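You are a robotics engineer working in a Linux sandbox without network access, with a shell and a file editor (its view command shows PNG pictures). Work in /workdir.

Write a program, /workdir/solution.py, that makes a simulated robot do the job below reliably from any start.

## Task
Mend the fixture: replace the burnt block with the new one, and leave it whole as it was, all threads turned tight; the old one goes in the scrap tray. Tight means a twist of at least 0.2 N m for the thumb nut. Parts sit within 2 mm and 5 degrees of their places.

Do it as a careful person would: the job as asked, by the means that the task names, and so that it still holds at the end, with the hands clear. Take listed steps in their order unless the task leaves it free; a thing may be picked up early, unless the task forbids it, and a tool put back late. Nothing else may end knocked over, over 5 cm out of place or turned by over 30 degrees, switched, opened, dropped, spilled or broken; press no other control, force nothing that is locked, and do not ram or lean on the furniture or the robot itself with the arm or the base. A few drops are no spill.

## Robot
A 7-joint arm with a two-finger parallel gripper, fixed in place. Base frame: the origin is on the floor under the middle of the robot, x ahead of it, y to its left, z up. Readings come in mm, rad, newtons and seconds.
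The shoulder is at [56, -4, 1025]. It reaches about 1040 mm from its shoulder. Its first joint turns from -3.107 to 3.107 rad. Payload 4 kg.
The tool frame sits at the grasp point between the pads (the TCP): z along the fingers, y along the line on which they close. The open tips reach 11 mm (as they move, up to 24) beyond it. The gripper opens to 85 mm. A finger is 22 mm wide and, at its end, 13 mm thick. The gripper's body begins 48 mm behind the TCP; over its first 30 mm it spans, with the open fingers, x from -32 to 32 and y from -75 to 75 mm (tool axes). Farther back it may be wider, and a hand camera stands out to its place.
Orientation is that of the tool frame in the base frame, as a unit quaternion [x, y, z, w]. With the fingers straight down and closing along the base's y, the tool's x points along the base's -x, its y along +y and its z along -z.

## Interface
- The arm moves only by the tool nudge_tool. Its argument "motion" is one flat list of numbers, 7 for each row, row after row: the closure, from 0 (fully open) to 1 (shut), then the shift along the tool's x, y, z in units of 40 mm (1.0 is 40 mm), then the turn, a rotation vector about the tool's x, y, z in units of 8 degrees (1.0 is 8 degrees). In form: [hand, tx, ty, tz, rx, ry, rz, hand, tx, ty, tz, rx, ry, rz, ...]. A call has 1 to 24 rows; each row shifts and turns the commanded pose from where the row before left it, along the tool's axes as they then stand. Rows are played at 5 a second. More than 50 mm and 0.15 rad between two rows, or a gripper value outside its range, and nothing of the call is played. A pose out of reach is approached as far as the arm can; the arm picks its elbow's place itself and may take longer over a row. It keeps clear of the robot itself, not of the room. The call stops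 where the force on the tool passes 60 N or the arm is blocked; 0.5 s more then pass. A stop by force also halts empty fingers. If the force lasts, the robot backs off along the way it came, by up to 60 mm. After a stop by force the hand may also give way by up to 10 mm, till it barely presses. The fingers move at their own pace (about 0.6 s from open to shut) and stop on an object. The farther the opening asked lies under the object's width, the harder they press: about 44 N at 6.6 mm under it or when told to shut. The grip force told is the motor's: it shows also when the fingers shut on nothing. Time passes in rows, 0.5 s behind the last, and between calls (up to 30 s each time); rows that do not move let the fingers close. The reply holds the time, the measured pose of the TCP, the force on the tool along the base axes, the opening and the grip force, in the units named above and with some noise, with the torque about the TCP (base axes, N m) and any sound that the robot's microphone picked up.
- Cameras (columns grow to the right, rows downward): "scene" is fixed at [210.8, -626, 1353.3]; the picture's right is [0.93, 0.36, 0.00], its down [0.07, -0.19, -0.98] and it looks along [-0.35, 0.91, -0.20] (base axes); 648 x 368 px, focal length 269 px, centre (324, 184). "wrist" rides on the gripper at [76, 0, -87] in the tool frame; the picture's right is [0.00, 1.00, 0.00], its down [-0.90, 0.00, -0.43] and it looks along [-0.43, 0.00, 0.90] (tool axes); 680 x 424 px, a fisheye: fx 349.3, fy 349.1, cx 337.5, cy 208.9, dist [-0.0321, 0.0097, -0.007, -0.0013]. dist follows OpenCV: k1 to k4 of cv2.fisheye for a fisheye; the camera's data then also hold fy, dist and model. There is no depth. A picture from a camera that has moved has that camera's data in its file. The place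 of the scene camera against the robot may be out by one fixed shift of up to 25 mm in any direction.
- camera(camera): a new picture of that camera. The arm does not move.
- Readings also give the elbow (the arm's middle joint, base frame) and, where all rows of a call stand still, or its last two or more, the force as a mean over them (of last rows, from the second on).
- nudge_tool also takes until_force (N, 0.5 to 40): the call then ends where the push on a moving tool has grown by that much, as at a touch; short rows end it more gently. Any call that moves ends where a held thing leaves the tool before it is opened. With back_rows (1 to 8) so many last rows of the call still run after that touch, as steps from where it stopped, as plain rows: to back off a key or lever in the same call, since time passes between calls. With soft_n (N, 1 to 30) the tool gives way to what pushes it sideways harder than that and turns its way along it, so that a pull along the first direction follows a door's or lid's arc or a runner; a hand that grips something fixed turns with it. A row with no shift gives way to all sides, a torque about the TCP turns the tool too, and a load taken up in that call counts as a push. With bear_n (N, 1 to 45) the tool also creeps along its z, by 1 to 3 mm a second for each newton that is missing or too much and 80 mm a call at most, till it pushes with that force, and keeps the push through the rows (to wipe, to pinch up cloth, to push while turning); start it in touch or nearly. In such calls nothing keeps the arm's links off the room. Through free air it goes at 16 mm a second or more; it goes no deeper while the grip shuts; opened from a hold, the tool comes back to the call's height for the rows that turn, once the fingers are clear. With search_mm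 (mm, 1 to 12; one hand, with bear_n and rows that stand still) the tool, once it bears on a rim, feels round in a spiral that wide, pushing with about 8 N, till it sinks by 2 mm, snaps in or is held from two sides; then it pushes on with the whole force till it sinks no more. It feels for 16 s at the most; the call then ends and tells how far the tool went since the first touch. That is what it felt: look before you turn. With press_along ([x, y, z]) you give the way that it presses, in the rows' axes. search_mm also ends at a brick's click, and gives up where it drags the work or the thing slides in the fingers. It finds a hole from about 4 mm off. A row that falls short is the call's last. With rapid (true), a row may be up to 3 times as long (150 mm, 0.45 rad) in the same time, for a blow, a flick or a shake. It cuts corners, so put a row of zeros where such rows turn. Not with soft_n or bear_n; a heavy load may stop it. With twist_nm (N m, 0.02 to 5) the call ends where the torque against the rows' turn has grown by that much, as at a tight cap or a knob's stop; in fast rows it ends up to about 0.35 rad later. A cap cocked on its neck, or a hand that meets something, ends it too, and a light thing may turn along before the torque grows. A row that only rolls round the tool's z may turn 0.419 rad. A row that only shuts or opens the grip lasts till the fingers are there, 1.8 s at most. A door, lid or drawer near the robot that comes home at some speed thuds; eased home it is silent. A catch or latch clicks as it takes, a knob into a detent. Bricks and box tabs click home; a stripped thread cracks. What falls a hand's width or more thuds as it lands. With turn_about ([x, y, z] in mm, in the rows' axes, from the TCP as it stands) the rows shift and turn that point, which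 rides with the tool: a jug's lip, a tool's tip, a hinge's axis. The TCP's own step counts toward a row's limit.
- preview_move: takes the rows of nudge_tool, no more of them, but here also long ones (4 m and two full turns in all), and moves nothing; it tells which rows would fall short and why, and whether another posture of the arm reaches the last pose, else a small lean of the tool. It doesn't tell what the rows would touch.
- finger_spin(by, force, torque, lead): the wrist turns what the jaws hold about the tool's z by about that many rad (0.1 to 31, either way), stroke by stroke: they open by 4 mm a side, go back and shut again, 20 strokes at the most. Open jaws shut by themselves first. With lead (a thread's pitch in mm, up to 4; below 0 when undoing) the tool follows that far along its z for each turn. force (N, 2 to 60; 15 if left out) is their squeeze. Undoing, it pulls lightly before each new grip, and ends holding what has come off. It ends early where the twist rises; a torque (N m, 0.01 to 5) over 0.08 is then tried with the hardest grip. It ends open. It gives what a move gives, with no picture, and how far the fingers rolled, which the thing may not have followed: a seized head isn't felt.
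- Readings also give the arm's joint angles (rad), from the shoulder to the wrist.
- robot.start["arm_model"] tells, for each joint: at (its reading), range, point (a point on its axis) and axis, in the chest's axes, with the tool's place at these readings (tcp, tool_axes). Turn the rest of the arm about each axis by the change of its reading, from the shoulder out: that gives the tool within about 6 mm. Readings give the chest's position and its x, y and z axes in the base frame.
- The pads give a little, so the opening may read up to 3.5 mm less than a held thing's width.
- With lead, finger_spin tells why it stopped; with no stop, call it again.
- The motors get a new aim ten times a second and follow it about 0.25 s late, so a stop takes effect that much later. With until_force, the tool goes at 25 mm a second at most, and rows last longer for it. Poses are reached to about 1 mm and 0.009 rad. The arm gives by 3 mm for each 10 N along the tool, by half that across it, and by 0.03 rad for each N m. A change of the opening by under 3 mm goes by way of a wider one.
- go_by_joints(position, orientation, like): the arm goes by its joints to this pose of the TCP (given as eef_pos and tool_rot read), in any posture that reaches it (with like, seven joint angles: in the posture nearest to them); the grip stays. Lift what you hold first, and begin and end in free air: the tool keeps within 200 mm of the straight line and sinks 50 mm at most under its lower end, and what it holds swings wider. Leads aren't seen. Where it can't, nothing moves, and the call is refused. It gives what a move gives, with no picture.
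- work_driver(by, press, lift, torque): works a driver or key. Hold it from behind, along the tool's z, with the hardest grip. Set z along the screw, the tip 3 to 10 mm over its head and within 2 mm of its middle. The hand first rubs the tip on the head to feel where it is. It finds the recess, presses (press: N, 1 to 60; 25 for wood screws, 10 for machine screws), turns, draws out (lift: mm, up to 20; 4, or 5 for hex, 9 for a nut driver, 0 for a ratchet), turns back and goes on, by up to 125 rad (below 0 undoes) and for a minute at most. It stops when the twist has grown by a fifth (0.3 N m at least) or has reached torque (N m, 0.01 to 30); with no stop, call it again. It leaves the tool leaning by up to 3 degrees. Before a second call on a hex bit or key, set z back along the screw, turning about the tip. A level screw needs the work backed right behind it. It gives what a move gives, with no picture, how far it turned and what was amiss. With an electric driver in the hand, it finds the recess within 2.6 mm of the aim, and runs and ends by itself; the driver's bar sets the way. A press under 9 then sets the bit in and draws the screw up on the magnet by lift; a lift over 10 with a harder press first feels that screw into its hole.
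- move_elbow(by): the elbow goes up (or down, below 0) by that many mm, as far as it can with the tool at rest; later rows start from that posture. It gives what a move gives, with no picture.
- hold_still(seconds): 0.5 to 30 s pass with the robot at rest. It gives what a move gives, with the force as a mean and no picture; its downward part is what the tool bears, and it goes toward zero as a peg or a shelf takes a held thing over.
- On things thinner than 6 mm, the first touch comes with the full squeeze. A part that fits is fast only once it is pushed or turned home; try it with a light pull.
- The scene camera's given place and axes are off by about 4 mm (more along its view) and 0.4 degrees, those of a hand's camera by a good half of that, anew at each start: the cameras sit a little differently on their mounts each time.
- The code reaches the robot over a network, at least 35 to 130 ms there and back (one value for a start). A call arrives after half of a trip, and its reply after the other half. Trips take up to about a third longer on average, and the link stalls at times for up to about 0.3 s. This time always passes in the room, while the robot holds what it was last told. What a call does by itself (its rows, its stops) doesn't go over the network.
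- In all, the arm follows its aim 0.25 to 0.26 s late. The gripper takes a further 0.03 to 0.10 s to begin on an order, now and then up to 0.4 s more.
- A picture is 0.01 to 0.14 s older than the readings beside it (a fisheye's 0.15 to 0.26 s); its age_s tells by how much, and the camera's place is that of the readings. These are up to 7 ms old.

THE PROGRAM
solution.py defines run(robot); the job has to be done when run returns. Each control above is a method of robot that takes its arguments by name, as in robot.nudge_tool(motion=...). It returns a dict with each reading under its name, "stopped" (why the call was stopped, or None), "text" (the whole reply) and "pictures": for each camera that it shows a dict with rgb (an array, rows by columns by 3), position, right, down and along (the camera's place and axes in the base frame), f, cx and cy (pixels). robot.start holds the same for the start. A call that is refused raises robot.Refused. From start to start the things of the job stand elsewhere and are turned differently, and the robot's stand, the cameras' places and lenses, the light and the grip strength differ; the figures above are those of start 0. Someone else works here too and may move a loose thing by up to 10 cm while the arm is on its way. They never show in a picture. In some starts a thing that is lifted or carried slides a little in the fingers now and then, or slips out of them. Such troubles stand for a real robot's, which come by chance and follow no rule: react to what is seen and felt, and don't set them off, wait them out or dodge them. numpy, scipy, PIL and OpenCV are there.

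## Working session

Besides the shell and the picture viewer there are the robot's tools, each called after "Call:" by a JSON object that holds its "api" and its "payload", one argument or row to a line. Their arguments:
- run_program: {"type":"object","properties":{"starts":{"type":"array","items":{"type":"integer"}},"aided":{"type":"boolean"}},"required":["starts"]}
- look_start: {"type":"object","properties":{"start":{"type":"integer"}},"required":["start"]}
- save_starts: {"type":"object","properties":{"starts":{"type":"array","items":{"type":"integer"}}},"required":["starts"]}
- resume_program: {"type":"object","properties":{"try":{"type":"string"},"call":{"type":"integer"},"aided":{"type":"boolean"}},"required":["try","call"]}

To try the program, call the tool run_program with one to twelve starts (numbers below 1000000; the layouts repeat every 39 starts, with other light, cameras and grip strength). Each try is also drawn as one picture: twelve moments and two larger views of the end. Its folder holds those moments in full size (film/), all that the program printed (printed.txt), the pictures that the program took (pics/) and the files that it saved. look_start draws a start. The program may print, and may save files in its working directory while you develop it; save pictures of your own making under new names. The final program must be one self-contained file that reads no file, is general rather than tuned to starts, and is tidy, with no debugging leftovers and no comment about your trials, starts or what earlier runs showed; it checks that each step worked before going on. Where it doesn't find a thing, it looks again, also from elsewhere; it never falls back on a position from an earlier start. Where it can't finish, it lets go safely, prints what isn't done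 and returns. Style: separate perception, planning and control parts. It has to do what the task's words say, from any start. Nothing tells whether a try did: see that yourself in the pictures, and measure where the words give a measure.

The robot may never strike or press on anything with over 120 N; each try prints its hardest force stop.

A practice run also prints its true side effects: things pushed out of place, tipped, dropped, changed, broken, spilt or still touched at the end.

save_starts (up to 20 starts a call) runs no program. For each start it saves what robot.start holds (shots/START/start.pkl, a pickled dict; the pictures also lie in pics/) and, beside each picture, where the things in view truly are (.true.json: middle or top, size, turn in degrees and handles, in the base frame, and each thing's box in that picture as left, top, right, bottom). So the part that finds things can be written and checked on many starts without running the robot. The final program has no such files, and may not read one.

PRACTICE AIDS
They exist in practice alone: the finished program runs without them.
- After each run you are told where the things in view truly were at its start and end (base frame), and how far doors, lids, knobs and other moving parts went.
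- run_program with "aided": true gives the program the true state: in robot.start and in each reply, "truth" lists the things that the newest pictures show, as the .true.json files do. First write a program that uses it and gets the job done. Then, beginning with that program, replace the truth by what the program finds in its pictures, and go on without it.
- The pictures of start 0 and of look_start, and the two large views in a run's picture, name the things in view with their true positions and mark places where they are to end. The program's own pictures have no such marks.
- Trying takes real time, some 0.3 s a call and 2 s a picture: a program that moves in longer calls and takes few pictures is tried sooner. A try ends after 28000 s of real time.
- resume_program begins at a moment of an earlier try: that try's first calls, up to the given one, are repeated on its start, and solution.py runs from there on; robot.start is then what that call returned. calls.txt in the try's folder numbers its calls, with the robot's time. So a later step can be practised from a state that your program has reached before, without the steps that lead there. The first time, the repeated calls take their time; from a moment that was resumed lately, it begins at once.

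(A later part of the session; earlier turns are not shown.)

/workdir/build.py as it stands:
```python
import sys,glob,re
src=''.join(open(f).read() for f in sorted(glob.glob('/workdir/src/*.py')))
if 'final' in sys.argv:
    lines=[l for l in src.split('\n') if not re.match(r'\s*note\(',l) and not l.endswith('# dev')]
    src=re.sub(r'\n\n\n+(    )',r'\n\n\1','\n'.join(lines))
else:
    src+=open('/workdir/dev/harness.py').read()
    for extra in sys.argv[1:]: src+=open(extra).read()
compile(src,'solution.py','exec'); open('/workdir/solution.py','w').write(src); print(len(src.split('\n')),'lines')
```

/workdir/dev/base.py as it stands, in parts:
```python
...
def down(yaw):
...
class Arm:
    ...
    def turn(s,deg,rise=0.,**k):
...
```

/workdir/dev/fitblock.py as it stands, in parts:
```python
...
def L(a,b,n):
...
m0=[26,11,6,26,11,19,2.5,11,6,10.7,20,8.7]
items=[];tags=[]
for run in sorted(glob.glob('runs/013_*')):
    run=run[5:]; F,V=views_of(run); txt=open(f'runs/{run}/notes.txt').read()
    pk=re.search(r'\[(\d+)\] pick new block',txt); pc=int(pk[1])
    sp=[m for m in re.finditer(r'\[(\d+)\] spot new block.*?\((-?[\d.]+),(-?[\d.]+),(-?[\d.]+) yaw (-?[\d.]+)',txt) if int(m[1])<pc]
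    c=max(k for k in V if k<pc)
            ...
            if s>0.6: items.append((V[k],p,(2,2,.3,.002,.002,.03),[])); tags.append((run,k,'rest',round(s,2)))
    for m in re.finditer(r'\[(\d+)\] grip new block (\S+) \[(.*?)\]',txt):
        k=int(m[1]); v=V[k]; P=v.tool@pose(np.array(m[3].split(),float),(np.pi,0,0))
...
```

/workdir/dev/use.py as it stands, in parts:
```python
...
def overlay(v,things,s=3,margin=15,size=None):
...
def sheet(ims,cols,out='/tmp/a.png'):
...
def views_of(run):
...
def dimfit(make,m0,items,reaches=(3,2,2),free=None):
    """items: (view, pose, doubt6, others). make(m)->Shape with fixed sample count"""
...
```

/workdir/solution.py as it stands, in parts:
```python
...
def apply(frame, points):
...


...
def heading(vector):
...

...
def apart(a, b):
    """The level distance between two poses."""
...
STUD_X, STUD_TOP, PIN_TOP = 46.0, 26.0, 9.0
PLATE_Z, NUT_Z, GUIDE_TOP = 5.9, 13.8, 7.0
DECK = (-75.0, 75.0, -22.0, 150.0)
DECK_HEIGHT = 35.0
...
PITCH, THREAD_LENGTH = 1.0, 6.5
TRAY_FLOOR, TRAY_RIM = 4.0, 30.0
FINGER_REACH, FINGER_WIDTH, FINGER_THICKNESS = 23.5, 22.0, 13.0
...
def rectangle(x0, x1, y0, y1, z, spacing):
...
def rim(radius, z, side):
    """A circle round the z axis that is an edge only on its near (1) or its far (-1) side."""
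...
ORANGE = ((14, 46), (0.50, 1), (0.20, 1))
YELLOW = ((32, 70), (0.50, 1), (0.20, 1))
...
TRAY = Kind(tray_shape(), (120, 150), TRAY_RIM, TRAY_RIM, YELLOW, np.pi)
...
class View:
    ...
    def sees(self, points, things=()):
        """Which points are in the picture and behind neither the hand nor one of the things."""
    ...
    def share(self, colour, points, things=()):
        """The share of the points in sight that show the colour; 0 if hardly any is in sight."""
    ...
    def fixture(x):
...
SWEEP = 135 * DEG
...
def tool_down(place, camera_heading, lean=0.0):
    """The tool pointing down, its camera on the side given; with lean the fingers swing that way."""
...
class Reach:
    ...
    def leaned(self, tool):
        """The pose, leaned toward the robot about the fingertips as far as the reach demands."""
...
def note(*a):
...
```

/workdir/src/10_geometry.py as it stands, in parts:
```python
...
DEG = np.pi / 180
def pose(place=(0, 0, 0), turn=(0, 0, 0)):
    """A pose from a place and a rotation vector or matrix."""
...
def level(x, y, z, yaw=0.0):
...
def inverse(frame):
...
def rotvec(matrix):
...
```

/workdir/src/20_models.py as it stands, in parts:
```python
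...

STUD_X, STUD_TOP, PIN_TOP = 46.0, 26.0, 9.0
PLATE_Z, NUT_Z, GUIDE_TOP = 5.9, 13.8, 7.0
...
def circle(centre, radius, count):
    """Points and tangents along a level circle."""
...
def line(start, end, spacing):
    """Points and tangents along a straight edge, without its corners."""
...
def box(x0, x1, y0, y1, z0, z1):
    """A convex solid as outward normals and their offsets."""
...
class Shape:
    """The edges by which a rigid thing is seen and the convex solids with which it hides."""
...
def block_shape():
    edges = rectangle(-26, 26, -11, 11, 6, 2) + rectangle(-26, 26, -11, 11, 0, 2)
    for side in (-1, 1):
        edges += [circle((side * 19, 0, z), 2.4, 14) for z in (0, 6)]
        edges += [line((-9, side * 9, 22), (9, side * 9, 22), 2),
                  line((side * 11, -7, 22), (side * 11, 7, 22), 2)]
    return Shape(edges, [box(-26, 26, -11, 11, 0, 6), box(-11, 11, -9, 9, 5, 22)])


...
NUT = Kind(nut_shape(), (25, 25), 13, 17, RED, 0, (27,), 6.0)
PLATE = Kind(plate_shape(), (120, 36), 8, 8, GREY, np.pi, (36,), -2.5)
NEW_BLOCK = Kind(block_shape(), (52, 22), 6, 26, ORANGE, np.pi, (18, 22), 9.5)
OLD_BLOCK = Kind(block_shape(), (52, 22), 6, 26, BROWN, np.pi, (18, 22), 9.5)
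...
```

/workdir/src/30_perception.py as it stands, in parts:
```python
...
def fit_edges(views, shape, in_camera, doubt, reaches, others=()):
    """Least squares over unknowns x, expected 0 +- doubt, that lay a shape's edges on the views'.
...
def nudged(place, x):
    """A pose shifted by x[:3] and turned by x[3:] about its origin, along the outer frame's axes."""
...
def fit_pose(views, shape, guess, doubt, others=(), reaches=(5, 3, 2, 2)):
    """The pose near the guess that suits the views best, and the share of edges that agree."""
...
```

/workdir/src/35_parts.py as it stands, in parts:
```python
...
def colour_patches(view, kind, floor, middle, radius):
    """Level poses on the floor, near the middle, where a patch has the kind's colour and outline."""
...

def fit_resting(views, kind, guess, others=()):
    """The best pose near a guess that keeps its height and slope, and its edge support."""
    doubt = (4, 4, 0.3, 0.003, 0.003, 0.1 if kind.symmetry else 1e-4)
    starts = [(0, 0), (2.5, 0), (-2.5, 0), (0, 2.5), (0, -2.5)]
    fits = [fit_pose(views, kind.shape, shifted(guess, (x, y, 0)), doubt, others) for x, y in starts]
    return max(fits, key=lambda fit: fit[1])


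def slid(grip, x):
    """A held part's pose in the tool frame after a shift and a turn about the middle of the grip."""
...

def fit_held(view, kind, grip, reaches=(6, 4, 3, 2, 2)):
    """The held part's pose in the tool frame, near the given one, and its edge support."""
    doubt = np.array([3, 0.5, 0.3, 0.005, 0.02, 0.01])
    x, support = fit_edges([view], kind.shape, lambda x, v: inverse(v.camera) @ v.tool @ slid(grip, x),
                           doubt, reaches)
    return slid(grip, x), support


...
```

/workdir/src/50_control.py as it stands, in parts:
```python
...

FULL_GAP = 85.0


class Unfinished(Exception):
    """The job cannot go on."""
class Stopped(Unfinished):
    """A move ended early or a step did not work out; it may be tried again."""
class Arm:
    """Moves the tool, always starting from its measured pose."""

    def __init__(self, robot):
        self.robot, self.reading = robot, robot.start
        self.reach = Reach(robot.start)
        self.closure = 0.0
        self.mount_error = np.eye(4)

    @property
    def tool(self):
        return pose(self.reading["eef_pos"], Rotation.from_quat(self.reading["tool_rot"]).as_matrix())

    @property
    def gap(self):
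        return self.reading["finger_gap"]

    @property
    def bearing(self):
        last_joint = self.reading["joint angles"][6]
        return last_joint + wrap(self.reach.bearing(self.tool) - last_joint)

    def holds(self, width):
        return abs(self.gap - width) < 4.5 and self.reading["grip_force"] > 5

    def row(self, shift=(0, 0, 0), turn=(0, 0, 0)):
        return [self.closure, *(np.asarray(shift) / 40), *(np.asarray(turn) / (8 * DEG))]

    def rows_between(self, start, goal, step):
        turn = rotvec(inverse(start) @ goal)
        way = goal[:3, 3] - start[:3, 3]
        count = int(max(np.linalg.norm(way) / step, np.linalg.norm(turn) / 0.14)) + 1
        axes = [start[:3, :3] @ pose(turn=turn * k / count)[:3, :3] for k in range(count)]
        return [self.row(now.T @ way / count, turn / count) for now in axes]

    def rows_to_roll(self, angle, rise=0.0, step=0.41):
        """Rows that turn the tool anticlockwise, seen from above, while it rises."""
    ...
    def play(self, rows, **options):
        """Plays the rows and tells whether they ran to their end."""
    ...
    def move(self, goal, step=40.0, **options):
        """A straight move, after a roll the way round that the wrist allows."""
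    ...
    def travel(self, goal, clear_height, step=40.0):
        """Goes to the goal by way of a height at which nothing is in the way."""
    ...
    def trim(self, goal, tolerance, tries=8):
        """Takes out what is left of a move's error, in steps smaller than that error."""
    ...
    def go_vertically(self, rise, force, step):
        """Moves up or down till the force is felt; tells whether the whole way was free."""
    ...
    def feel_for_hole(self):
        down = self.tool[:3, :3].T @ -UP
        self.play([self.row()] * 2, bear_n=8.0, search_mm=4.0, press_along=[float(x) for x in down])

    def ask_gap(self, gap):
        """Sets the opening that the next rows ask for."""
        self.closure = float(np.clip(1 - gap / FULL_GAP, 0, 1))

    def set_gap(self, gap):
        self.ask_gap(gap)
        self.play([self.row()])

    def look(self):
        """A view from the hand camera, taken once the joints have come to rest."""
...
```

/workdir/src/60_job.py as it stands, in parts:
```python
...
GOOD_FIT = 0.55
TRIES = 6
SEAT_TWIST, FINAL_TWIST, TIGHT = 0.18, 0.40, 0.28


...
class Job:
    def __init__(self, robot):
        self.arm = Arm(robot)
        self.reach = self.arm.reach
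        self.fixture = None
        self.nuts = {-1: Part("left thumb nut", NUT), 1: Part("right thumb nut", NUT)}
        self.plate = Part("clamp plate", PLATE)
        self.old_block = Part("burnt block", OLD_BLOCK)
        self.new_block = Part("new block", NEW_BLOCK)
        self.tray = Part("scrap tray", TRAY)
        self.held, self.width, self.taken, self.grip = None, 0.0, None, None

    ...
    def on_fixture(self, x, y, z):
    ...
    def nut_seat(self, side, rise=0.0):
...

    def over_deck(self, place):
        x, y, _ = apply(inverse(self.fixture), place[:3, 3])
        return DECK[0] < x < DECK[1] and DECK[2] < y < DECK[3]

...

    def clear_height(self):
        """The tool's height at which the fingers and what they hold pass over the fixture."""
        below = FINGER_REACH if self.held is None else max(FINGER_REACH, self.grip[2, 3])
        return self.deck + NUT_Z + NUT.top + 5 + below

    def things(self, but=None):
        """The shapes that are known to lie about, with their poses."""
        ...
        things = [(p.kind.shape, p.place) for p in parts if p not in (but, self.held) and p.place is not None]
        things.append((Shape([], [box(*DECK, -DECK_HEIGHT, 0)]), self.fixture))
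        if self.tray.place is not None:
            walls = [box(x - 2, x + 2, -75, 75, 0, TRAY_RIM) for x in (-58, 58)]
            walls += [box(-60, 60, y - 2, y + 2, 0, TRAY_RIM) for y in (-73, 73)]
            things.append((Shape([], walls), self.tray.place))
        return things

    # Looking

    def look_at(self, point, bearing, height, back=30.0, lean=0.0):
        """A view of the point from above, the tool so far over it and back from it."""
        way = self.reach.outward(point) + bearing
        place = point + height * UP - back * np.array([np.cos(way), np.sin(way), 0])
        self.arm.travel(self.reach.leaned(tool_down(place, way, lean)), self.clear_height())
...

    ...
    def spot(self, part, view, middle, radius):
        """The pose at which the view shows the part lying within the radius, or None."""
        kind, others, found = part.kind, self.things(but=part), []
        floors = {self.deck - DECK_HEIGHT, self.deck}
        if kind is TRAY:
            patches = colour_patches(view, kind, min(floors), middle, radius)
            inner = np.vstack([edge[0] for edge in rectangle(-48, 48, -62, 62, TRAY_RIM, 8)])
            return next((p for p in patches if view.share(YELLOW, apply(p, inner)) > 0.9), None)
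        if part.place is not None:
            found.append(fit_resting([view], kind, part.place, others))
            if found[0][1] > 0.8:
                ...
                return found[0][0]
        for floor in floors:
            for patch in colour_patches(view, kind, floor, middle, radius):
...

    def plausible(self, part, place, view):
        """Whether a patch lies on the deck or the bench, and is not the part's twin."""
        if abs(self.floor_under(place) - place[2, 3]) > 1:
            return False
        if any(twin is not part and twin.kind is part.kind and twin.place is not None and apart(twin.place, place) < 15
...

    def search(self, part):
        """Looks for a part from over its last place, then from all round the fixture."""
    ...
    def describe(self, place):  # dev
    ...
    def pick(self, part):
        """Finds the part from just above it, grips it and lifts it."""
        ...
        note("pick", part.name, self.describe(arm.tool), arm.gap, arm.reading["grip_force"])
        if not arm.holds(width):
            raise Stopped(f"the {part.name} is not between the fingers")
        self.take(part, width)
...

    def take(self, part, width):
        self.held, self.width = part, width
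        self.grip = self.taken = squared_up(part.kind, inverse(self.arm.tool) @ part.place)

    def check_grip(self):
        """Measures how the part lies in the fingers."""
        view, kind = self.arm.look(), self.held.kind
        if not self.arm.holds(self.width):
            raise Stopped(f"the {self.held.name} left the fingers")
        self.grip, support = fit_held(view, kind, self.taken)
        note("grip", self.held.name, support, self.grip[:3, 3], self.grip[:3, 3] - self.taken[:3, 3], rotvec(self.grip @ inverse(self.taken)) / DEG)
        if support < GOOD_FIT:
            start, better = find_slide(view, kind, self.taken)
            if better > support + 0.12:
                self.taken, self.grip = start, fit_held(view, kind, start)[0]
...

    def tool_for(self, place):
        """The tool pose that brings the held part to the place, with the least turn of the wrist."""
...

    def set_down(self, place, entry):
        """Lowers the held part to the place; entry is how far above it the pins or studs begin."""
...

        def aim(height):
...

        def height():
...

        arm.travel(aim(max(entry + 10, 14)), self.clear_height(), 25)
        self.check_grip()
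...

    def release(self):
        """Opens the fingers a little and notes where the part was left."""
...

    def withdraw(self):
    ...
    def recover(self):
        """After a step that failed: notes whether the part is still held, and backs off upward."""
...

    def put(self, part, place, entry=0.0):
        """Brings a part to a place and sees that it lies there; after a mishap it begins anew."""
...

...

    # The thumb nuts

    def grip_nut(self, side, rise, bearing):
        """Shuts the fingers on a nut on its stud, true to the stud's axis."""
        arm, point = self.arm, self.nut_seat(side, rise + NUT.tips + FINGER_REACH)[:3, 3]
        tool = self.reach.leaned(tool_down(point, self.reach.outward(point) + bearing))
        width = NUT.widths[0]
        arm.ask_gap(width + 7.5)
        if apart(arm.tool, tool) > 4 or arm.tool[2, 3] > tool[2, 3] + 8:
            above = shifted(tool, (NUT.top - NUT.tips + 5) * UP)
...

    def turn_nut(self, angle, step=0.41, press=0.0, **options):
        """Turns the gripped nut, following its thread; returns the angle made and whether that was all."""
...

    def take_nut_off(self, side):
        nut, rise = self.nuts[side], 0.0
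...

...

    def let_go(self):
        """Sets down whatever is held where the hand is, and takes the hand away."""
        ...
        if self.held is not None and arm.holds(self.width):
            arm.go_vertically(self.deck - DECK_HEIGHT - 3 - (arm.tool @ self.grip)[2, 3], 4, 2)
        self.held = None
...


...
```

```bash
cd /workdir
cat > dev/fitblock2.py <<'E'
exec(open('dev/fitblock.py').read().split('items=[]')[0])
def groups(make,m,R,labels):
    idx=np.concatenate([i for i,r in R]); r=np.concatenate([r for i,r in R]); o=0
    for n,c in labels:
        k=(idx>=o)&(idx<o+c); o+=c
        if k.sum(): print(f'  {n}: n={k.sum()} med|r|={np.median(np.abs(r[k])):.2f} <1px {np.mean(np.abs(r[k])<1):.2f}',end=';')
    print()
def collect(name,sh,m0):
    items=[];tags=[]
    for run in sorted(glob.glob('runs/013_*')):
        run=run[5:]; F,V=views_of(run); txt=open(f'runs/{run}/notes.txt').read()
        for m in re.finditer(r'\[(\d+)\] spot '+name+r'.*?\((-?[\d.]+),(-?[\d.]+),(-?[\d.]+) yaw (-?[\d.]+)',txt):
            k=int(m[1])
            if k<60 or k not in V: continue
            g=F@level(*[float(m[i]) for i in (2,3,4)],float(m[5])*DEG)
            p,s=fit_pose([V[k]],sh,g,(2,2,.2,.002,.002,.03))
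            if s>0.5: items.append((V[k],p,(2,2,.3,.002,.002,.03),[])); tags.append((run,k,'rest',round(s,2)))
        for m in re.finditer(r'\[(\d+)\] grip '+name+r' (\S+) \[(.*?)\] \[(.*?)\]',txt):
            k=int(m[1]); v=V[k]; g=np.array(m[3].split(),float); g[2]-=float(m[4].split()[2]); P=v.tool@pose(g,(np.pi,0,0))
            slid_=run[-2:] in('48','50')
            items.append((v,P,(2,2,4 if slid_ else .15,.01,.01,.02),[])); tags.append((run,k,'held',round(g[2],1)))
    return items,tags
def report(items,tags,X,R):
    for t,x,(i,r),it in zip(tags,X,R,items):
        if t[2]=='held':
            g=inverse(it[0].tool)@nudged(it[1],x); print(t,g[:3,3],rotvec(g@pose(turn=(np.pi,0,0)))/DEG,len(r),np.median(np.abs(r)).round(2))
m0=[26,11,5,26,11,19,2.45,11,6,10.8,18.7,8.8]
items,tags=collect('new block',make(m0),m0)
m,X,R=dimfit(make,m0,items,(4,3,2,2)); print({n:float(v) for n,v in zip(names,m.round(2))}); report(items,tags,X,R)
lab=[('end',10),('side',24),('end0',10),('side0',24),('hole',14),('bodyfoot',7),('topend',7),('topside',7)]
groups(make,m,R,lab*2)
names='hl hw top hl0 hw0 holex holer wx wy'.split()
def make(m):
    hl,hw,top,hl0,hw0,hx,hr,wx,wy=m; e=[]
    for s in (-1,1):
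        e+=[L((s*hl,-hw,top),(s*hl,hw,top),12),L((-hl,s*hw,top),(hl,s*hw,top),40)]
        e+=[L((s*hl0,-hw0,0),(s*hl0,hw0,0),12),L((-hl0,s*hw0,0),(hl0,s*hw0,0),40)]
        e+=[circle((s*hx,0,top),hr,20),L((s*wx,-wy,top),(s*wx,wy,top),9),L((-wx,s*wy,top),(wx,s*wy,top),11)]
    return Shape(e,[box(-hl+.1,hl-.1,-hw+.1,hw-.1,0,top)])
m0=[59.9,17.9,7.8,60,18,46,3.7,11.6,9.7]
items,tags=collect('clamp plate',make(m0),m0)
m,X,R=dimfit(make,m0,items,(4,3,2,2)); print({n:float(v) for n,v in zip(names,m.round(2))}); report(items,tags,X,R)
groups(make,m,R,[('end',12),('side',40),('end0',12),('side0',40),('hole',20),('wend',9),('wside',11)]*2)
E
python3 dev/fitblock2.py
```

```text
{'hl': 25.97, 'hw': 10.95, 'top': 6.12, 'hl0': 25.66, 'hw0': 11.43, 'holex': 19.04, 'holer': 2.45, 'bx0': 10.87, 'bz0': 6.0, 'bxt': 10.95, 'bzt': 18.98, 'byt': 10.05}
('013_start35', 215, 'held', np.float64(33.9)) [ 0.15 -0.48 33.89] [ 0.08 -0.05 -0.18] 89 0.21
('013_start40', 202, 'held', np.float64(33.1)) [-0.08  0.01 33.14] [-0.06  0.36  0.77] 88 0.19
('013_start42', 238, 'held', np.float64(32.8)) [ 0.04 -0.56 32.74] [ 0.1 -0.1 -0.1] 89 0.28
('013_start44', 203, 'held', np.float64(33.1)) [ 0.33  0.42 33.02] [-0.18  0.01  0.37] 89 0.26
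('013_start48', 198, 'held', np.float64(33.3)) [ 0.28  0.49 34.62] [-0.14  0.44  0.16] 89 0.24
('013_start48', 215, 'held', np.float64(33.3)) [ 0.24  0.5  37.19] [-0.17 -0.1  -0.61] 95 0.27
('013_start48', 227, 'held', np.float64(33.3)) [ 0.42  0.65 37.05] [-0.24  0.01 -0.31] 93 0.34
('013_start48', 239, 'held', np.float64(33.3)) [ 0.51  1.05 36.35] [-0.22 -0.4  -0.4 ] 95 0.35
('013_start48', 256, 'held', np.float64(33.3)) [ 0.11  0.83 36.16] [-0.14 -0.55 -0.32] 93 0.23
('013_start48', 266, 'held', np.float64(33.3)) [ 0.05  0.61 36.34] [-0.18 -0.53 -0.33] 93 0.25
('013_start50', 233, 'held', np.float64(33.4)) [ 0.91  0.12 32.51] [-0.19  0.25  0.26] 87 0.15
  end: n=209 med|r|=0.15 <1px 0.97;  side: n=346 med|r|=0.23 <1px 0.97;  side0: n=365 med|r|=0.25 <1px 0.97;  hole: n=98 med|r|=0.33 <1px 0.93;  topend: n=146 med|r|=0.44 <1px 0.82;  topside: n=77 med|r|=0.49 <1px 0.73;  end: n=220 med|r|=0.16 <1px 1.00;  side: n=346 med|r|=0.24 <1px 0.97;  end0: n=220 med|r|=0.17 <1px 0.97;  side0: n=366 med|r|=0.29 <1px 0.98;  hole: n=308 med|r|=0.17 <1px 1.00;  bodyfoot: n=154 med|r|=0.18 <1px 1.00;  topside: n=77 med|r|=0.38 <1px 0.82;
{'hl': 59.55, 'hw': 17.84, 'top': 8.49, 'hl0': 59.12, 'hw0': 18.03, 'holex': 45.8, 'holer': 3.64, 'wx': 11.59, 'wy': 9.58}
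('013_start35', 156, 'held', np.float64(20.7)) [ 0.55  0.11 20.86] [-0.04 -0.12  0.4 ] 118 0.35
('013_start35', 247, 'held', np.float64(21.4)) [-0.3  -0.21 21.44] [ 0.02 -0.29 -0.  ] 121 0.29
('013_start40', 152, 'held', np.float64(21.3)) [ 0.14  0.15 21.36] [-0.03 -0.15  0.44] 115 0.17
('013_start40', 236, 'held', np.float64(20.6)) [ 0.68  0.58 20.7 ] [-0.01 -0.61  0.36] 119 0.37
('013_start42', 173, 'held', np.float64(21.1)) [ 0.16 -0.25 20.96] [-0.19  0.11 -0.06] 118 0.28
('013_start42', 268, 'held', np.float64(21.3)) [ 1.05 -0.43 21.24] [ 0.05  0.11 -0.06] 114 0.31
('013_start44', 150, 'held', np.float64(21.0)) [ 0.46 -0.04 21.01] [-0.02  0.06  0.23] 118 0.15
('013_start44', 227, 'held', np.float64(21.8)) [ 0.11  0.3  21.69] [ 0.15 -0.54  0.11] 116 0.4
('013_start48', 151, 'held', np.float64(21.1)) [ 0.53 -0.27 20.85] [ 0.08 -0.03 -0.28] 125 0.35
('013_start50', 163, 'held', np.float64(21.3)) [ 0.57 -0.04 21.4 ] [0.1  0.06 0.06] 123 0.32
('013_start50', 265, 'held', np.float64(21.5)) [-0.26  0.07 20.83] [ 0.07 -0.18  0.18] 117 0.32
  end: n=264 med|r|=0.14 <1px 1.00;  side: n=1091 med|r|=0.24 <1px 1.00;  end0: n=260 med|r|=1.52 <1px 0.04;  hole: n=395 med|r|=0.19 <1px 0.98;  wend: n=297 med|r|=0.18 <1px 1.00;  wside: n=351 med|r|=0.38 <1px 0.90;  end: n=288 med|r|=0.21 <1px 0.99;  side: n=1089 med|r|=0.29 <1px 1.00;  end0: n=94 med|r|=0.85 <1px 0.66;  hole: n=648 med|r|=0.31 <1px 0.84;  wend: n=212 med|r|=0.39 <1px 0.95;  wside: n=363 med|r|=0.44 <1px 0.89;
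```

```bash
cd /workdir && python3 - <<'E'
import re
def sub(f,a,b,n=1):
    s=open(f).read(); assert s.count(a)>=1,(f,a); open(f,'w').write(s.replace(a,b) if n==0 else s.replace(a,b,n))
f='src/20_models.py'
sub(f,'46.0, 26.0, 9.0','46.0, 26.0, 5.0')
sub(f,'''        edges += [circle((side * 19, 0, z), 2.4, 14) for z in (0, 6)]
        edges += [line((-9, side * 9, 22), (9, side * 9, 22), 2),
                  line((side * 11, -7, 22), (side * 11, 7, 22), 2)]
    return Shape(edges, [box(-26, 26, -11, 11, 0, 6), box(-11, 11, -9, 9, 5, 22)])''',
'''        edges += [circle((side * 19, 0, z), 2.45, 14) for z in (0, 6)]
        edges.append(line((side * 10.9, -7, 6), (side * 10.9, 7, 6), 2))
        points, tangents = line((side * 10.95, -7, 19), (side * 10.95, 7, 19), 2)
        edges.append((points, tangents, np.tile((-side, 0, 0), (len(points), 1))))
    return Shape(edges, [box(-26, 26, -11, 11, 0, 6), box(-11, 11, -9, 9, 5, 19.2)])''')
f='src/35_parts.py' if 'def fit_held' in open('src/35_parts.py').read() else 'src/30_perception.py'
s=open(f).read(); s=s[:s.index('def fit_held')]+'''def fit_held(view, kind, grip, reaches=(4, 3, 2, 2)):
    """The held part's pose in the tool frame, near the given one, and its edge support."""
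    doubt = np.array([0.6, 0.5, 3.0, 0.005, 0.02, 0.01])
    x, support = fit_edges([view], kind.shape, lambda x, v: inverse(v.camera) @ v.tool @ slid(grip, x),
                           doubt, reaches)
    return slid(grip, x), support


def find_grip(view, kind, grip):
    """The pose to which a held part has slid or swung between the pads, and its edge support."""
    def best(starts):
        return max((fit_held(view, kind, start) for start in starts), key=lambda fit: fit[1])

    found = best(slid(grip, (0, 0, z, 0, 0, 0)) for z in (0, 2, -2, 4, 6, 8))
    if found[1] > 0.7:
        return found
    starts = [slid(grip, (x, 0, z, 0, swing * DEG, 0))
              for x in range(-8, 9, 2) for z in (-3, 0, 3, 6, 9, 12) for swing in range(-30, 31, 6)]
    starts.sort(key=lambda start: -fit_held(view, kind, start, (4, 2))[1])
    wider = best(starts[:8])
    return wider if wider[1] > found[1] + 0.12 else found
'''
open(f,'w').write(s)
E
cat > /tmp/q.py <<'E'
exec(open('dev/use.py').read())
import time
K={'nut':NUT,'plate':PLATE,'burnt block':OLD_BLOCK,'new block':NEW_BLOCK}
for run in sorted(glob.glob('runs/013_*')):
    run=run[5:]; F,V=views_of(run); txt=open(f'runs/{run}/notes.txt').read()
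    for m in re.finditer(r'\[(\d+)\] grip (.*?) ([\d.]+) \[(.*?)\] \[(.*?)\]',txt):
        k=int(m[1]); kind=[K[n] for n in K if n in m[2]][0]
        g=pose(np.array(m[4].split(),float)-np.array(m[5].split(),float),(np.pi,0,0)); out=''
        ks=[k]+[j for j in V if k<j<k+16 and abs(V[j].gap-V[k].gap)<2][:1]
        for j in ks:
            t=time.time(); p,s=find_grip(V[j],kind,g); out+=f' | {j} {s:.2f} {p[:3,3]-g[:3,3]} {rotvec(p@inverse(g))[1]/DEG:.1f} {time.time()-t:.1f}s'
        print(run[-2:],m[2][:6],out)
E
python3 /tmp/q.py
```

```text
35 left t  | 81 1.00 [ 0.46  0.15 -0.52] -0.1 0.2s | 85 0.87 [ 0.32  0.05 -0.33] -0.2 0.2s
35 right   | 134 0.94 [ 0.38  0.09 -0.47] 0.1 0.2s | 138 0.88 [ 0.31  0.28 -0.36] 0.3 0.2s
35 clamp   | 156 0.94 [-0.23  0.12  0.42] -0.4 0.1s | 160 0.99 [ 0.08 -0.04 -0.08] -0.4 0.1s
35 burnt   | 190 0.90 [-0.87  0.38 -0.29] 0.8 0.2s | 194 0.94 [-0.71  0.04 -0.33] 0.6 0.2s
35 new bl  | 215 1.00 [ 0.14 -0.42  0.16] -0.3 0.2s | 227 0.91 [-0.14 -0.54  0.22] 0.0 0.2s
35 clamp   | 247 0.92 [-0.43 -0.19  0.01] -0.6 0.1s | 255 0.79 [-0.13 -0.36  0.45] -0.1 0.2s
35 left t  | 272 0.65 [-0.07 -0.56 -0.61] 0.1 8.2s | 279 0.72 [ 0.15 -0.6  -1.19] 0.3 0.2s
35 right   | 337 0.73 [ 0.06 -0.19 -0.01] 0.4 0.2s | 344 0.71 [ 0.22 -0.45 -0.23] 0.8 0.2s
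40 left t  | 75 0.96 [ 0.55 -0.28 -0.6 ] 0.5 0.2s | 79 0.80 [ 0.16 -0.11 -0.27] 0.1 0.2s
40 right   | 131 0.94 [ 0.46 -0.03 -0.32] 0.5 0.2s | 135 0.87 [ 0.34 -0.23 -0.16] 0.6 0.2s
40 clamp   | 152 0.96 [ 0.22  0.16 -0.01] -0.3 0.2s | 157 0.98 [-0.04  0.36 -0.21] -0.3 0.2s
40 burnt   | 179 0.73 [-0.01  0.4   1.29] -0.5 0.2s | 183 0.75 [0.17 0.08 0.61] -0.7 0.2s
40 new bl  | 202 0.96 [-0.48  0.12  0.55] 0.1 0.2s | 216 0.99 [-0.63  0.14  0.15] 0.2 0.2s
40 clamp   | 236 0.95 [-0.04  0.52  0.14] -1.0 0.2s | 248 0.78 [ 0.33  0.12 -0.08] -0.2 0.2s
40 left t  | 265 0.85 [-0.22  0.4   0.26] -0.6 0.2s | 276 0.81 [-0.32  0.33 -0.21] -0.6 0.2s
40 right   | 342 0.86 [-0.01  0.19 -0.77] 0.0 0.2s | 349 0.78 [ 0.18  0.61 -0.22] -0.1 0.2s
42 left t  | 88 1.00 [ 0.4   0.41 -0.43] 0.3 0.2s | 93 0.87 [ 0.21  0.11 -0.38] 0.4 0.1s
42 right   | 150 1.00 [0.56 0.11 0.08] -0.1 0.2s | 155 0.88 [ 0.25 -0.02  0.11] -0.3 0.2s
42 clamp   | 173 0.89 [-0.38 -0.25 -0.52] 0.1 0.2s | 177 0.95 [-0.19 -0.57  0.05] 0.0 0.2s
42 burnt   | 210 0.89 [-1.06 -0.65  3.55] 0.3 0.2s | 215 0.88 [-1.1  -0.62  3.64] 0.3 0.2s
42 new bl  | 238 0.99 [-0.28 -0.44 -0.82] 0.3 0.2s | 245 0.98 [-0.63 -0.6  -0.97] 0.5 0.2s
42 clamp   | 268 0.88 [-0.24 -0.38 -0.36] 0.2 0.2s | 282 0.73 [-0.39 -0.39 -0.39] 0.2 0.2s
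42 left t  | 299 0.76 [-0.33 -0.09 -0.74] 0.3 0.2s | 313 0.72 [-0.23 -0.41 -0.66] 0.8 0.2s
42 right   | 372 0.76 [-0.43  0.1  -0.3 ] 0.8 0.2s | 385 0.73 [-0.19 -0.24 -0.48] 0.7 0.2s
44 left t  | 73 0.85 [ 0.29 -0.37 -0.32] 0.4 0.1s | 77 0.83 [ 0.41 -0.18 -0.45] 0.4 0.2s
44 right   | 127 0.85 [ 0.15 -0.39 -0.67] 0.9 0.3s | 131 0.76 [ 0.07 -0.51 -0.38] 0.5 0.1s
44 clamp   | 150 0.95 [ 0.01 -0.02  0.01] -0.1 0.1s | 154 0.92 [ 0.24  0.29 -0.23] -0.2 0.1s
44 burnt   | 180 0.77 [-0.31  0.15  0.86] -0.2 0.1s | 184 0.79 [-0.35 -0.15  0.39] 0.2 0.2s
44 new bl  | 203 0.97 [-0.04  0.41 -0.05] -0.1 0.3s | 209 0.97 [-0.21  0.28 -0.11] -0.2 0.3s
44 clamp   | 227 0.91 [-0.47  0.29 -0.78] -0.8 0.2s | 241 0.77 [-0.4   0.04 -0.2 ] -0.0 0.2s
44 left t  | 261 0.86 [0.12 0.35 0.4 ] -1.2 0.2s | 272 0.84 [-0.03  0.22  0.32] -1.5 0.2s
44 right   | 326 0.78 [-0.06  0.28  0.14] -0.1 0.2s | 338 0.78 [ 0.15  0.35 -0.19] 0.1 0.1s
48 left t  | 75 0.91 [ 0.49  0.19 -0.21] 0.4 0.2s | 79 0.85 [ 0.3   0.03 -0.32] 0.7 0.2s
48 right   | 129 0.90 [ 0.52  0.05 -0.93] 0.4 0.1s | 133 0.79 [ 0.37  0.33 -0.18] 0.2 0.1s
48 clamp   | 151 0.95 [-0.3  -0.25 -0.25] -0.4 0.2s | 155 0.95 [-0.62 -0.34 -0.16] -0.4 0.2s
48 burnt   | 177 0.73 [-0.34 -0.49 -0.09] -0.3 0.4s | 181 0.79 [-0.48 -0.2  -0.15] -0.3 0.2s
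48 new bl  | 198 0.99 [0.21 0.4  1.85] 0.2 0.3s
48 new bl  | 215 0.93 [-0.12  0.31  4.8 ] -0.6 0.2s | 227 0.92 [0.08 0.47 4.65] -0.5 0.1s
48 new bl  | 227 0.92 [0.08 0.47 4.65] -0.5 0.2s | 239 0.95 [0.14 0.79 3.91] -1.1 0.2s
48 new bl  | 239 0.95 [0.14 0.79 3.91] -1.1 0.2s
48 new bl  | 256 0.94 [-0.26  0.64  3.79] -1.3 0.2s | 266 0.96 [-0.21  0.46  3.82] -1.3 0.1s
48 new bl  | 266 0.96 [-0.21  0.46  3.83] -1.3 0.1s
50 left t  | 77 0.97 [-0.12 -0.49 -1.34] 1.6 0.2s | 81 0.87 [-0.07 -0.82 -1.48] 1.7 0.2s
50 right   | 139 0.93 [ 0.02 -0.65 -1.38] 0.5 0.3s | 144 0.87 [-0.13 -0.51 -1.7 ] 0.5 0.2s
50 clamp   | 163 0.94 [-0.04  0.01  0.14] -0.4 0.1s | 168 1.00 [-0.05 -0.07  2.54] -1.3 0.1s
50 burnt   | 208 0.76 [0.05 0.43 3.25] -0.2 0.2s | 213 0.79 [-0.11  0.14  2.88] -0.0 0.2s
50 new bl  | 233 0.97 [ 0.    0.09 -0.14] -0.1 0.2s | 245 0.97 [-0.33  0.09 -0.29] -0.1 0.2s
50 clamp   | 265 0.92 [-0.4   0.08 -0.82] -0.4 0.1s | 271 0.77 [-0.23  0.24  0.5 ] 0.2 0.1s
50 left t  | 293 0.93 [-1.36  0.66  0.82] -7.7 8.3s | 302 0.92 [-1.36  0.68  0.95] -7.9 7.9s
50 right   | 367 0.80 [-0.13  0.02 -0.36] -0.4 0.1s | 379 0.75 [-0.34 -0.23 -2.1 ] -0.2 0.1s
```

```bash
cd /workdir && cat > /tmp/q.py <<'E'
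exec(open('dev/use.py').read())
ims=[]
for run,k in (('013_start50',293),('013_start50',367),('013_start35',272)):
    F,V=views_of(run); txt=open(f'runs/{run}/notes.txt').read()
    m=re.search(r'\[(%d)\] grip (.*?) ([\d.]+) \[(.*?)\] \[(.*?)\]'%k,txt)
    g=pose(np.array(m[4].split(),float)-np.array(m[5].split(),float),(np.pi,0,0))
    p,s=find_grip(V[k],NUT,g); ims.append(overlay(V[k],[(NUT.shape,V[k].tool@p)],6,12))
F,V=views_of('013_start35'); ims.append(V[176].rgb[...,::-1].astype(np.uint8) if 176 in V else None)
sheet(ims,2)
E
python3 /tmp/q.py
```

```text
(no output)
```

View /tmp/a.png

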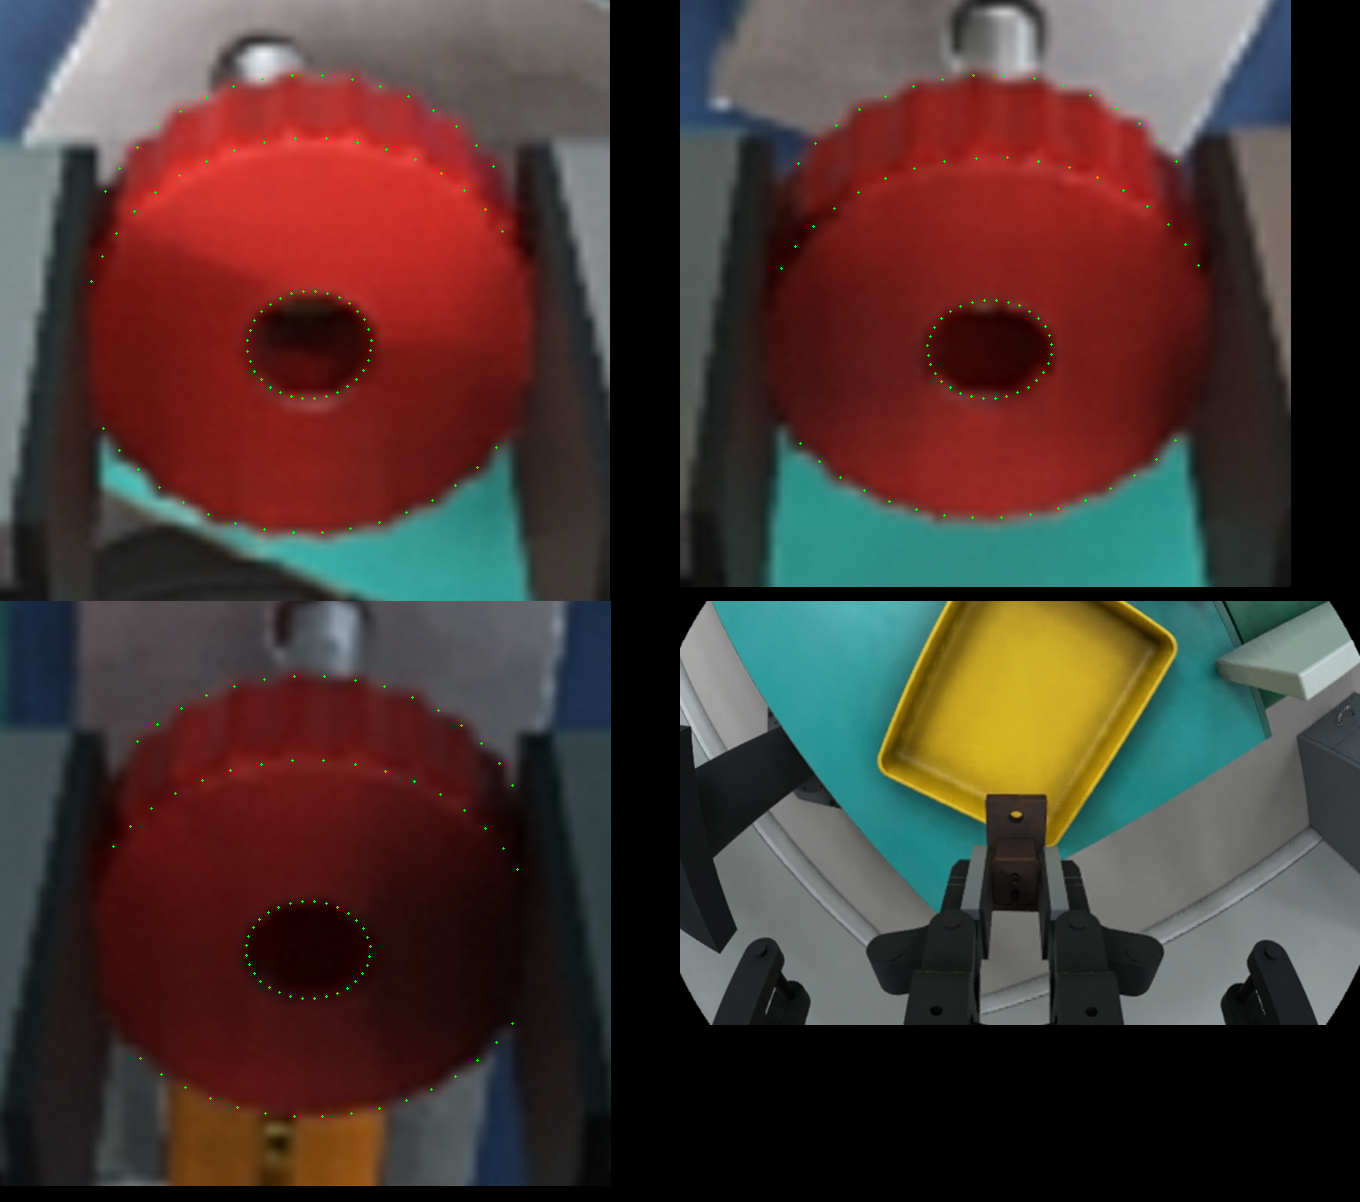

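```bash
cd /workdir && cat > dev/edit.py <<'E'
def sub(f,a,b,n=1):
    f='/workdir/src/'+f; s=open(f).read(); assert s.count(a)>=1,(f,a); open(f,'w').write(s.replace(a,b) if n==0 else s.replace(a,b,n))
def between(f,a,b,new):
    f='/workdir/src/'+f; s=open(f).read(); i=s.index(a); j=s.index(b,i+1) if b else len(s); open(f,'w').write(s[:i]+new+s[j:])
E
python3 - <<'E'
exec(open('dev/edit.py').read())
sub('35_parts.py','-fit_held(view, kind, start, (4, 2))[1]','-fit_held(view, kind, start, (3,))[1]')
sub('50_control.py','''        self.play([self.row()] * 2, bear_n=8.0, search_mm=4.0, press_along=[float(x) for x in down])
''','''        self.play([self.row()] * 2, bear_n=8.0, search_mm=4.0, press_along=[float(x) for x in down])
        self.ease()

    def ease(self):
        """Gives way to what is left of a load on the tool."""
        for _ in range(3):
            force = self.tool[:3, :3].T @ self.reading["wrist_force"]
            if np.linalg.norm(force) > 4:
                self.play([self.row(0.8 * GIVE * force), self.row()])
''')
sub('50_control.py','FULL_GAP = 85.0\n','FULL_GAP = 85.0\nGIVE = np.array([0.15, 0.15, 0.3])\n')
f='60_job.py'
sub(f,'SEAT_TWIST, FINAL_TWIST, TIGHT = 0.18, 0.40, 0.28','SEAT_TWIST, FINAL_TWIST, PROOF_TWIST = 0.18, 0.70, 0.35')
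sub(f,'self.held, self.width, self.taken, self.grip = None, 0.0, None, None','self.held, self.width, self.grip = None, 0.0, None')
sub(f,'self.grip = self.taken = squared_up','self.grip = squared_up')
between(f,'    def over_deck','    def clear_height','''    @property
    def bench(self):
        return self.deck - DECK_HEIGHT

    def over_deck(self, place):
        x, y, _ = apply(inverse(self.fixture), place[:3, 3])
        return DECK[0] < x < DECK[1] and DECK[2] < y < DECK[3]

    def over_tray(self, place, margin=0.0):
        if self.tray.place is None:
            return False
        local = apply(inverse(self.tray.place), place[:3, 3])
        return np.all(np.abs(local[:2]) < np.array(TRAY.outline) / 2 + margin)

    def floor_under(self, place):
        return self.deck if self.over_deck(place) else self.bench + TRAY_FLOOR * self.over_tray(place)

''')
between(f,'        floors = {self.deck - DECK_HEIGHT, self.deck}','        if part.place is not None:\n            found','''        if kind is TRAY:
            return find_tray(view, self.bench, middle, radius, others + self.in_hand())
''')
sub(f,'for floor in floors:','for floor in (self.bench, self.deck):')
sub(f,'''        if abs(self.floor_under(place) - place[2, 3]) > 1:
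''','''        if abs(self.floor_under(place) - place[2, 3]) > 1 or self.over_tray(place, 8):
''')
sub(f,'''    # Looking
''','''    def in_hand(self):
        return [] if self.held is None else [(self.held.kind.shape, self.arm.tool @ self.grip)]

    # Looking
''')
between(f,'    def check_grip','    def tool_for','''    def check_grip(self):
        """Measures how the part lies in the fingers."""
        view = self.arm.look()
        if not self.arm.holds(self.width):
            raise Stopped(f"the {self.held.name} left the fingers")
        before = self.grip  # dev
        self.grip, support = find_grip(view, self.held.kind, self.grip)
        note("grip", self.held.name, support, self.grip[:3, 3], self.grip[:3, 3] - before[:3, 3], rotvec(self.grip @ inverse(before)) / DEG)

''')
between(f,'        arm.travel(aim(max(entry + 10, 14))','    def release','''        def lower():
            arm.go_vertically(-height() - 6, 5, 1.5)
            self.check_grip()
            note("lowered", self.describe(arm.tool @ self.grip), arm.reading["wrist_force"])

        arm.travel(aim(max(entry + 12, 16)), self.clear_height(), 25)
        self.check_grip()
        if arm.move(aim(entry + 3), 3, until_force=5) and entry:
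            arm.trim(aim(entry + 3), 0.35)
        note("hover", self.describe(arm.tool @ self.grip), arm.reading["wrist_force"])
        lower()
        if entry and height() > 2.2:
            arm.feel_for_hole()
            note("felt", self.describe(arm.tool @ self.grip), arm.reading["wrist_force"])
            lower()
        if height() > (3.0 if entry else 6.0):
            raise Stopped(f"the {self.held.name} did not go down")

''')
between(f,'    def put(self','    # The thumb nuts','''    def persist(self, attempt, failure):
        """Repeats an attempt till it reports success; after a mishap the hand is first taken clear."""
        for _ in range(TRIES):
            try:
                if attempt():
                    return
            except Stopped as mishap:
                note("MISHAP", mishap, self.arm.reading["text"])
                self.recover()
        raise Unfinished(failure)

    def put(self, part, place, entry=0.0):
        """Brings a part to a place and sees that it lies there."""
        def attempt():
            if self.held is not part:
                self.pick(part)
            self.set_down(place, entry)
            self.release()
            self.withdraw()
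            part.place = level(*part.place[:2, 3], place[2, 3], heading(part.place[:3, 0]))
            seen = self.spot(part, self.arm.look(), place[:3, 3], 130)
            part.place = part.place if seen is None else seen
            return seen is not None and apart(seen, place) < (1.8 if entry else 6)

        self.persist(attempt, f"the {part.name} could not be put in its place")

    def scrap(self):
        """Lays the burnt block in the tray, wherever that stands by then."""
        block = self.old_block

        def attempt():
            if self.held is not block:
                self.pick(block)
            self.look_for_tray()
            yaw = heading((self.arm.tool @ self.grip)[:3, 0])
            self.set_down(level(*self.tray.place[:2, 3], self.bench + TRAY_FLOOR, yaw), 0.0)
            self.release()
            self.withdraw()
            return self.scrapped()

        self.persist(attempt, "the burnt block could not be laid in the tray")

    def scrapped(self):
        area = filled_area(self.look_for_tray(), self.tray.place)
        note("in the tray", area)
        return area > 400

    def look_for_tray(self):
        """A view of the tray from above, after following it to where it now stands."""
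        for _ in range(3):
            middle = np.r_[self.tray.place[:2, 3], self.deck]
            view = self.look_at(middle, self.arm.bearing, self.clear_height() - self.deck + 35, 35)
            place = self.spot(self.tray, view, middle, 220)
            note("tray", place is not None and self.describe(place))
            if place is None:
                self.search(self.tray)
                continue
            moved, self.tray.place = apart(place, self.tray.place), place
            if moved < 25:
                return view
        raise Stopped("the scrap tray could not be made out from near by")

''')
between(f,'    def take_nut_off','    def let_go','''    def rise(self, side):
        """How far up its thread a nut is reckoned to be."""
        return self.nuts[side].place[2, 3] - self.nut_seat(side)[2, 3]

    def take_nut_off(self, side):
        nut = self.nuts[side]

        def attempt():
            for _ in range(14):
                self.grip_nut(side, -SWEEP)
                self.turn_nut(side, 2 * SWEEP)
                if self.rise(side) > THREAD_LENGTH - 0.3:
                    self.take(nut, NUT.widths[0])
                    if self.arm.go_vertically(4, 4, 1):
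                        return True
                    note("still on", self.arm.reading["text"])
                    self.held = None
            raise Unfinished(f"the {nut.name} does not come off")

        self.persist(attempt, f"the {nut.name} could not be unscrewed")
        self.put(nut, self.on_fixture(side * 36, 88, 0))

    def put_nut_on(self, side):
        nut = self.nuts[side]

        def attempt():
            for _ in range(16):
                self.grip_nut(side, SWEEP)
                press = 1.5 * (self.rise(side) > THREAD_LENGTH - 1.2 * PITCH)
                if self.turn_nut(side, -2 * SWEEP, press=press, twist_nm=SEAT_TWIST) and self.rise(side) < 1.5:
                    return True
            raise Unfinished(f"the {nut.name} does not run down its thread")

        start = self.nut_seat(side, THREAD_LENGTH)
        self.put(nut, start, STUD_TOP - NUT_Z - THREAD_LENGTH)
        nut.place = start
        self.persist(attempt, f"the {nut.name} could not be screwed on")
        nut.place = self.nut_seat(side)
        self.arm.set_gap(NUT_GAP)

    def tighten(self, side):
        """Turns the nut finger-tight, then proves with a fresh grip that it resists a set twist."""
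        def attempt():
            for angle, twist in ((50, FINAL_TWIST), (30, FINAL_TWIST), (20, PROOF_TWIST)):
                self.grip_nut(side, 30 * DEG)
                resisted = self.turn_nut(side, -angle * DEG, 2.5 * DEG, twist_nm=twist)
            return resisted

        self.persist(attempt, f"the {self.nuts[side].name} does not get tight")
        self.arm.set_gap(NUT_GAP)

    def inspect(self):
        """Sees that the burnt block is in the tray, the new one under the plate and the nuts down."""
        self.withdraw()
        if not self.scrapped():
            raise Unfinished("the burnt block is not in the tray")
        views = [self.look_at(self.fixture[:3, 3], bearing * DEG, 100, 30, 15 * DEG) for bearing in (-40, 50)]
        seats = [(self.plate, self.on_fixture(0, 0, PLATE_Z))] + [(n, self.nut_seat(s)) for s, n in self.nuts.items()]
        for part, seat in seats:
            seen, support = fit_pose(views, part.kind.shape, seat, (2, 2, 2, 0.02, 0.02, 0.02), self.things(part))
            note("final", part.name, support, self.describe(seen))
            if support < GOOD_FIT or np.linalg.norm(seen[:3, 3] - seat[:3, 3]) > 2:
                raise Unfinished(f"the {part.name} is not seen in its place")
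        note("orange", [view.share(ORANGE, apply(self.fixture, circle((0, 0, 19), 7, 16)[0])) for view in views])
        if max(view.share(ORANGE, apply(self.fixture, circle((0, 0, 19), 7, 16)[0])) for view in views) < 0.5:
            raise Unfinished("the new block is not seen in the plate's window")

''')
between(f,'    def grip_nut','        tool = self.reach.leaned(tool_down(point','''    def grip_nut(self, side, bearing):
        """Shuts the fingers on a nut on its stud, true to the stud's axis."""
        arm, point = self.arm, apply(self.nuts[side].place, (0, 0, NUT.tips + FINGER_REACH))
''')
sub(f,'''        width = NUT.widths[0]
        arm.ask_gap(width + 7.5)
''','''        arm.ask_gap(NUT_GAP)
''')
sub(f,'''        if not arm.holds(width):
            raise Stopped(f"the {self.nuts[side].name} is not''','''        if not arm.holds(NUT.widths[0]):
            raise Stopped(f"the {self.nuts[side].name} is not''')
between(f,'    def turn_nut','    def rise','''    def turn_nut(self, side, angle, step=0.41, press=0.0, **options):
        """Turns the gripped nut, following its thread; tells whether the twist ended the turn."""
        arm, before = self.arm, self.arm.bearing
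        rows = [arm.row((0, 0, press))] if press else []
        arm.play(rows + arm.rows_to_roll(angle, angle * PITCH / (2 * np.pi), step), **options)
        rise = self.rise(side) + (arm.bearing - before) * PITCH / (2 * np.pi)
        self.nuts[side].place = self.nut_seat(side, np.clip(rise, 0, THREAD_LENGTH))
        note("turn", round((arm.bearing - before) / DEG), bool(arm.reading["stopped"]), self.describe(arm.tool), arm.reading["wrist_force"], arm.reading["moment"], arm.reading["grip_force"])
        return "torque" in (arm.reading["stopped"] or "")

''')
sub(f,'TRIES = 6\n','TRIES = 6\nNUT_GAP = 34.5\n')
sub(f,'self.deck - DECK_HEIGHT - 3','self.bench - 3')
sub('35_parts.py','def fit_resting','''def find_tray(view, floor, middle, radius, things):
    """The tray's pose: a yellow patch of its size that is yellow all along the inside of its rim."""
    inner = np.vstack([edge[0] for edge in rectangle(-48, 48, -62, 62, TRAY_RIM, 8)])
    patches = colour_patches(view, TRAY, floor, middle, radius)
    return next((patch for patch in patches if view.share(YELLOW, apply(patch, inner), things) > 0.85), None)


def filled_area(view, tray):
    """How many square mm of the tray's floor a dark thing covers."""
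    points = np.array([(x, y, TRAY_FLOOR + 8) for x in range(-50, 51, 2) for y in range(-64, 65, 2)])
    points = apply(tray, points)
    return 4 * view.sees(points).sum() * (1 - view.share(YELLOW, points))


def fit_resting''')
E
python3 build.py && python3 -m pyflakes solution.py
```

```text
1224 lines
python3.13: No module named pyflakes
```

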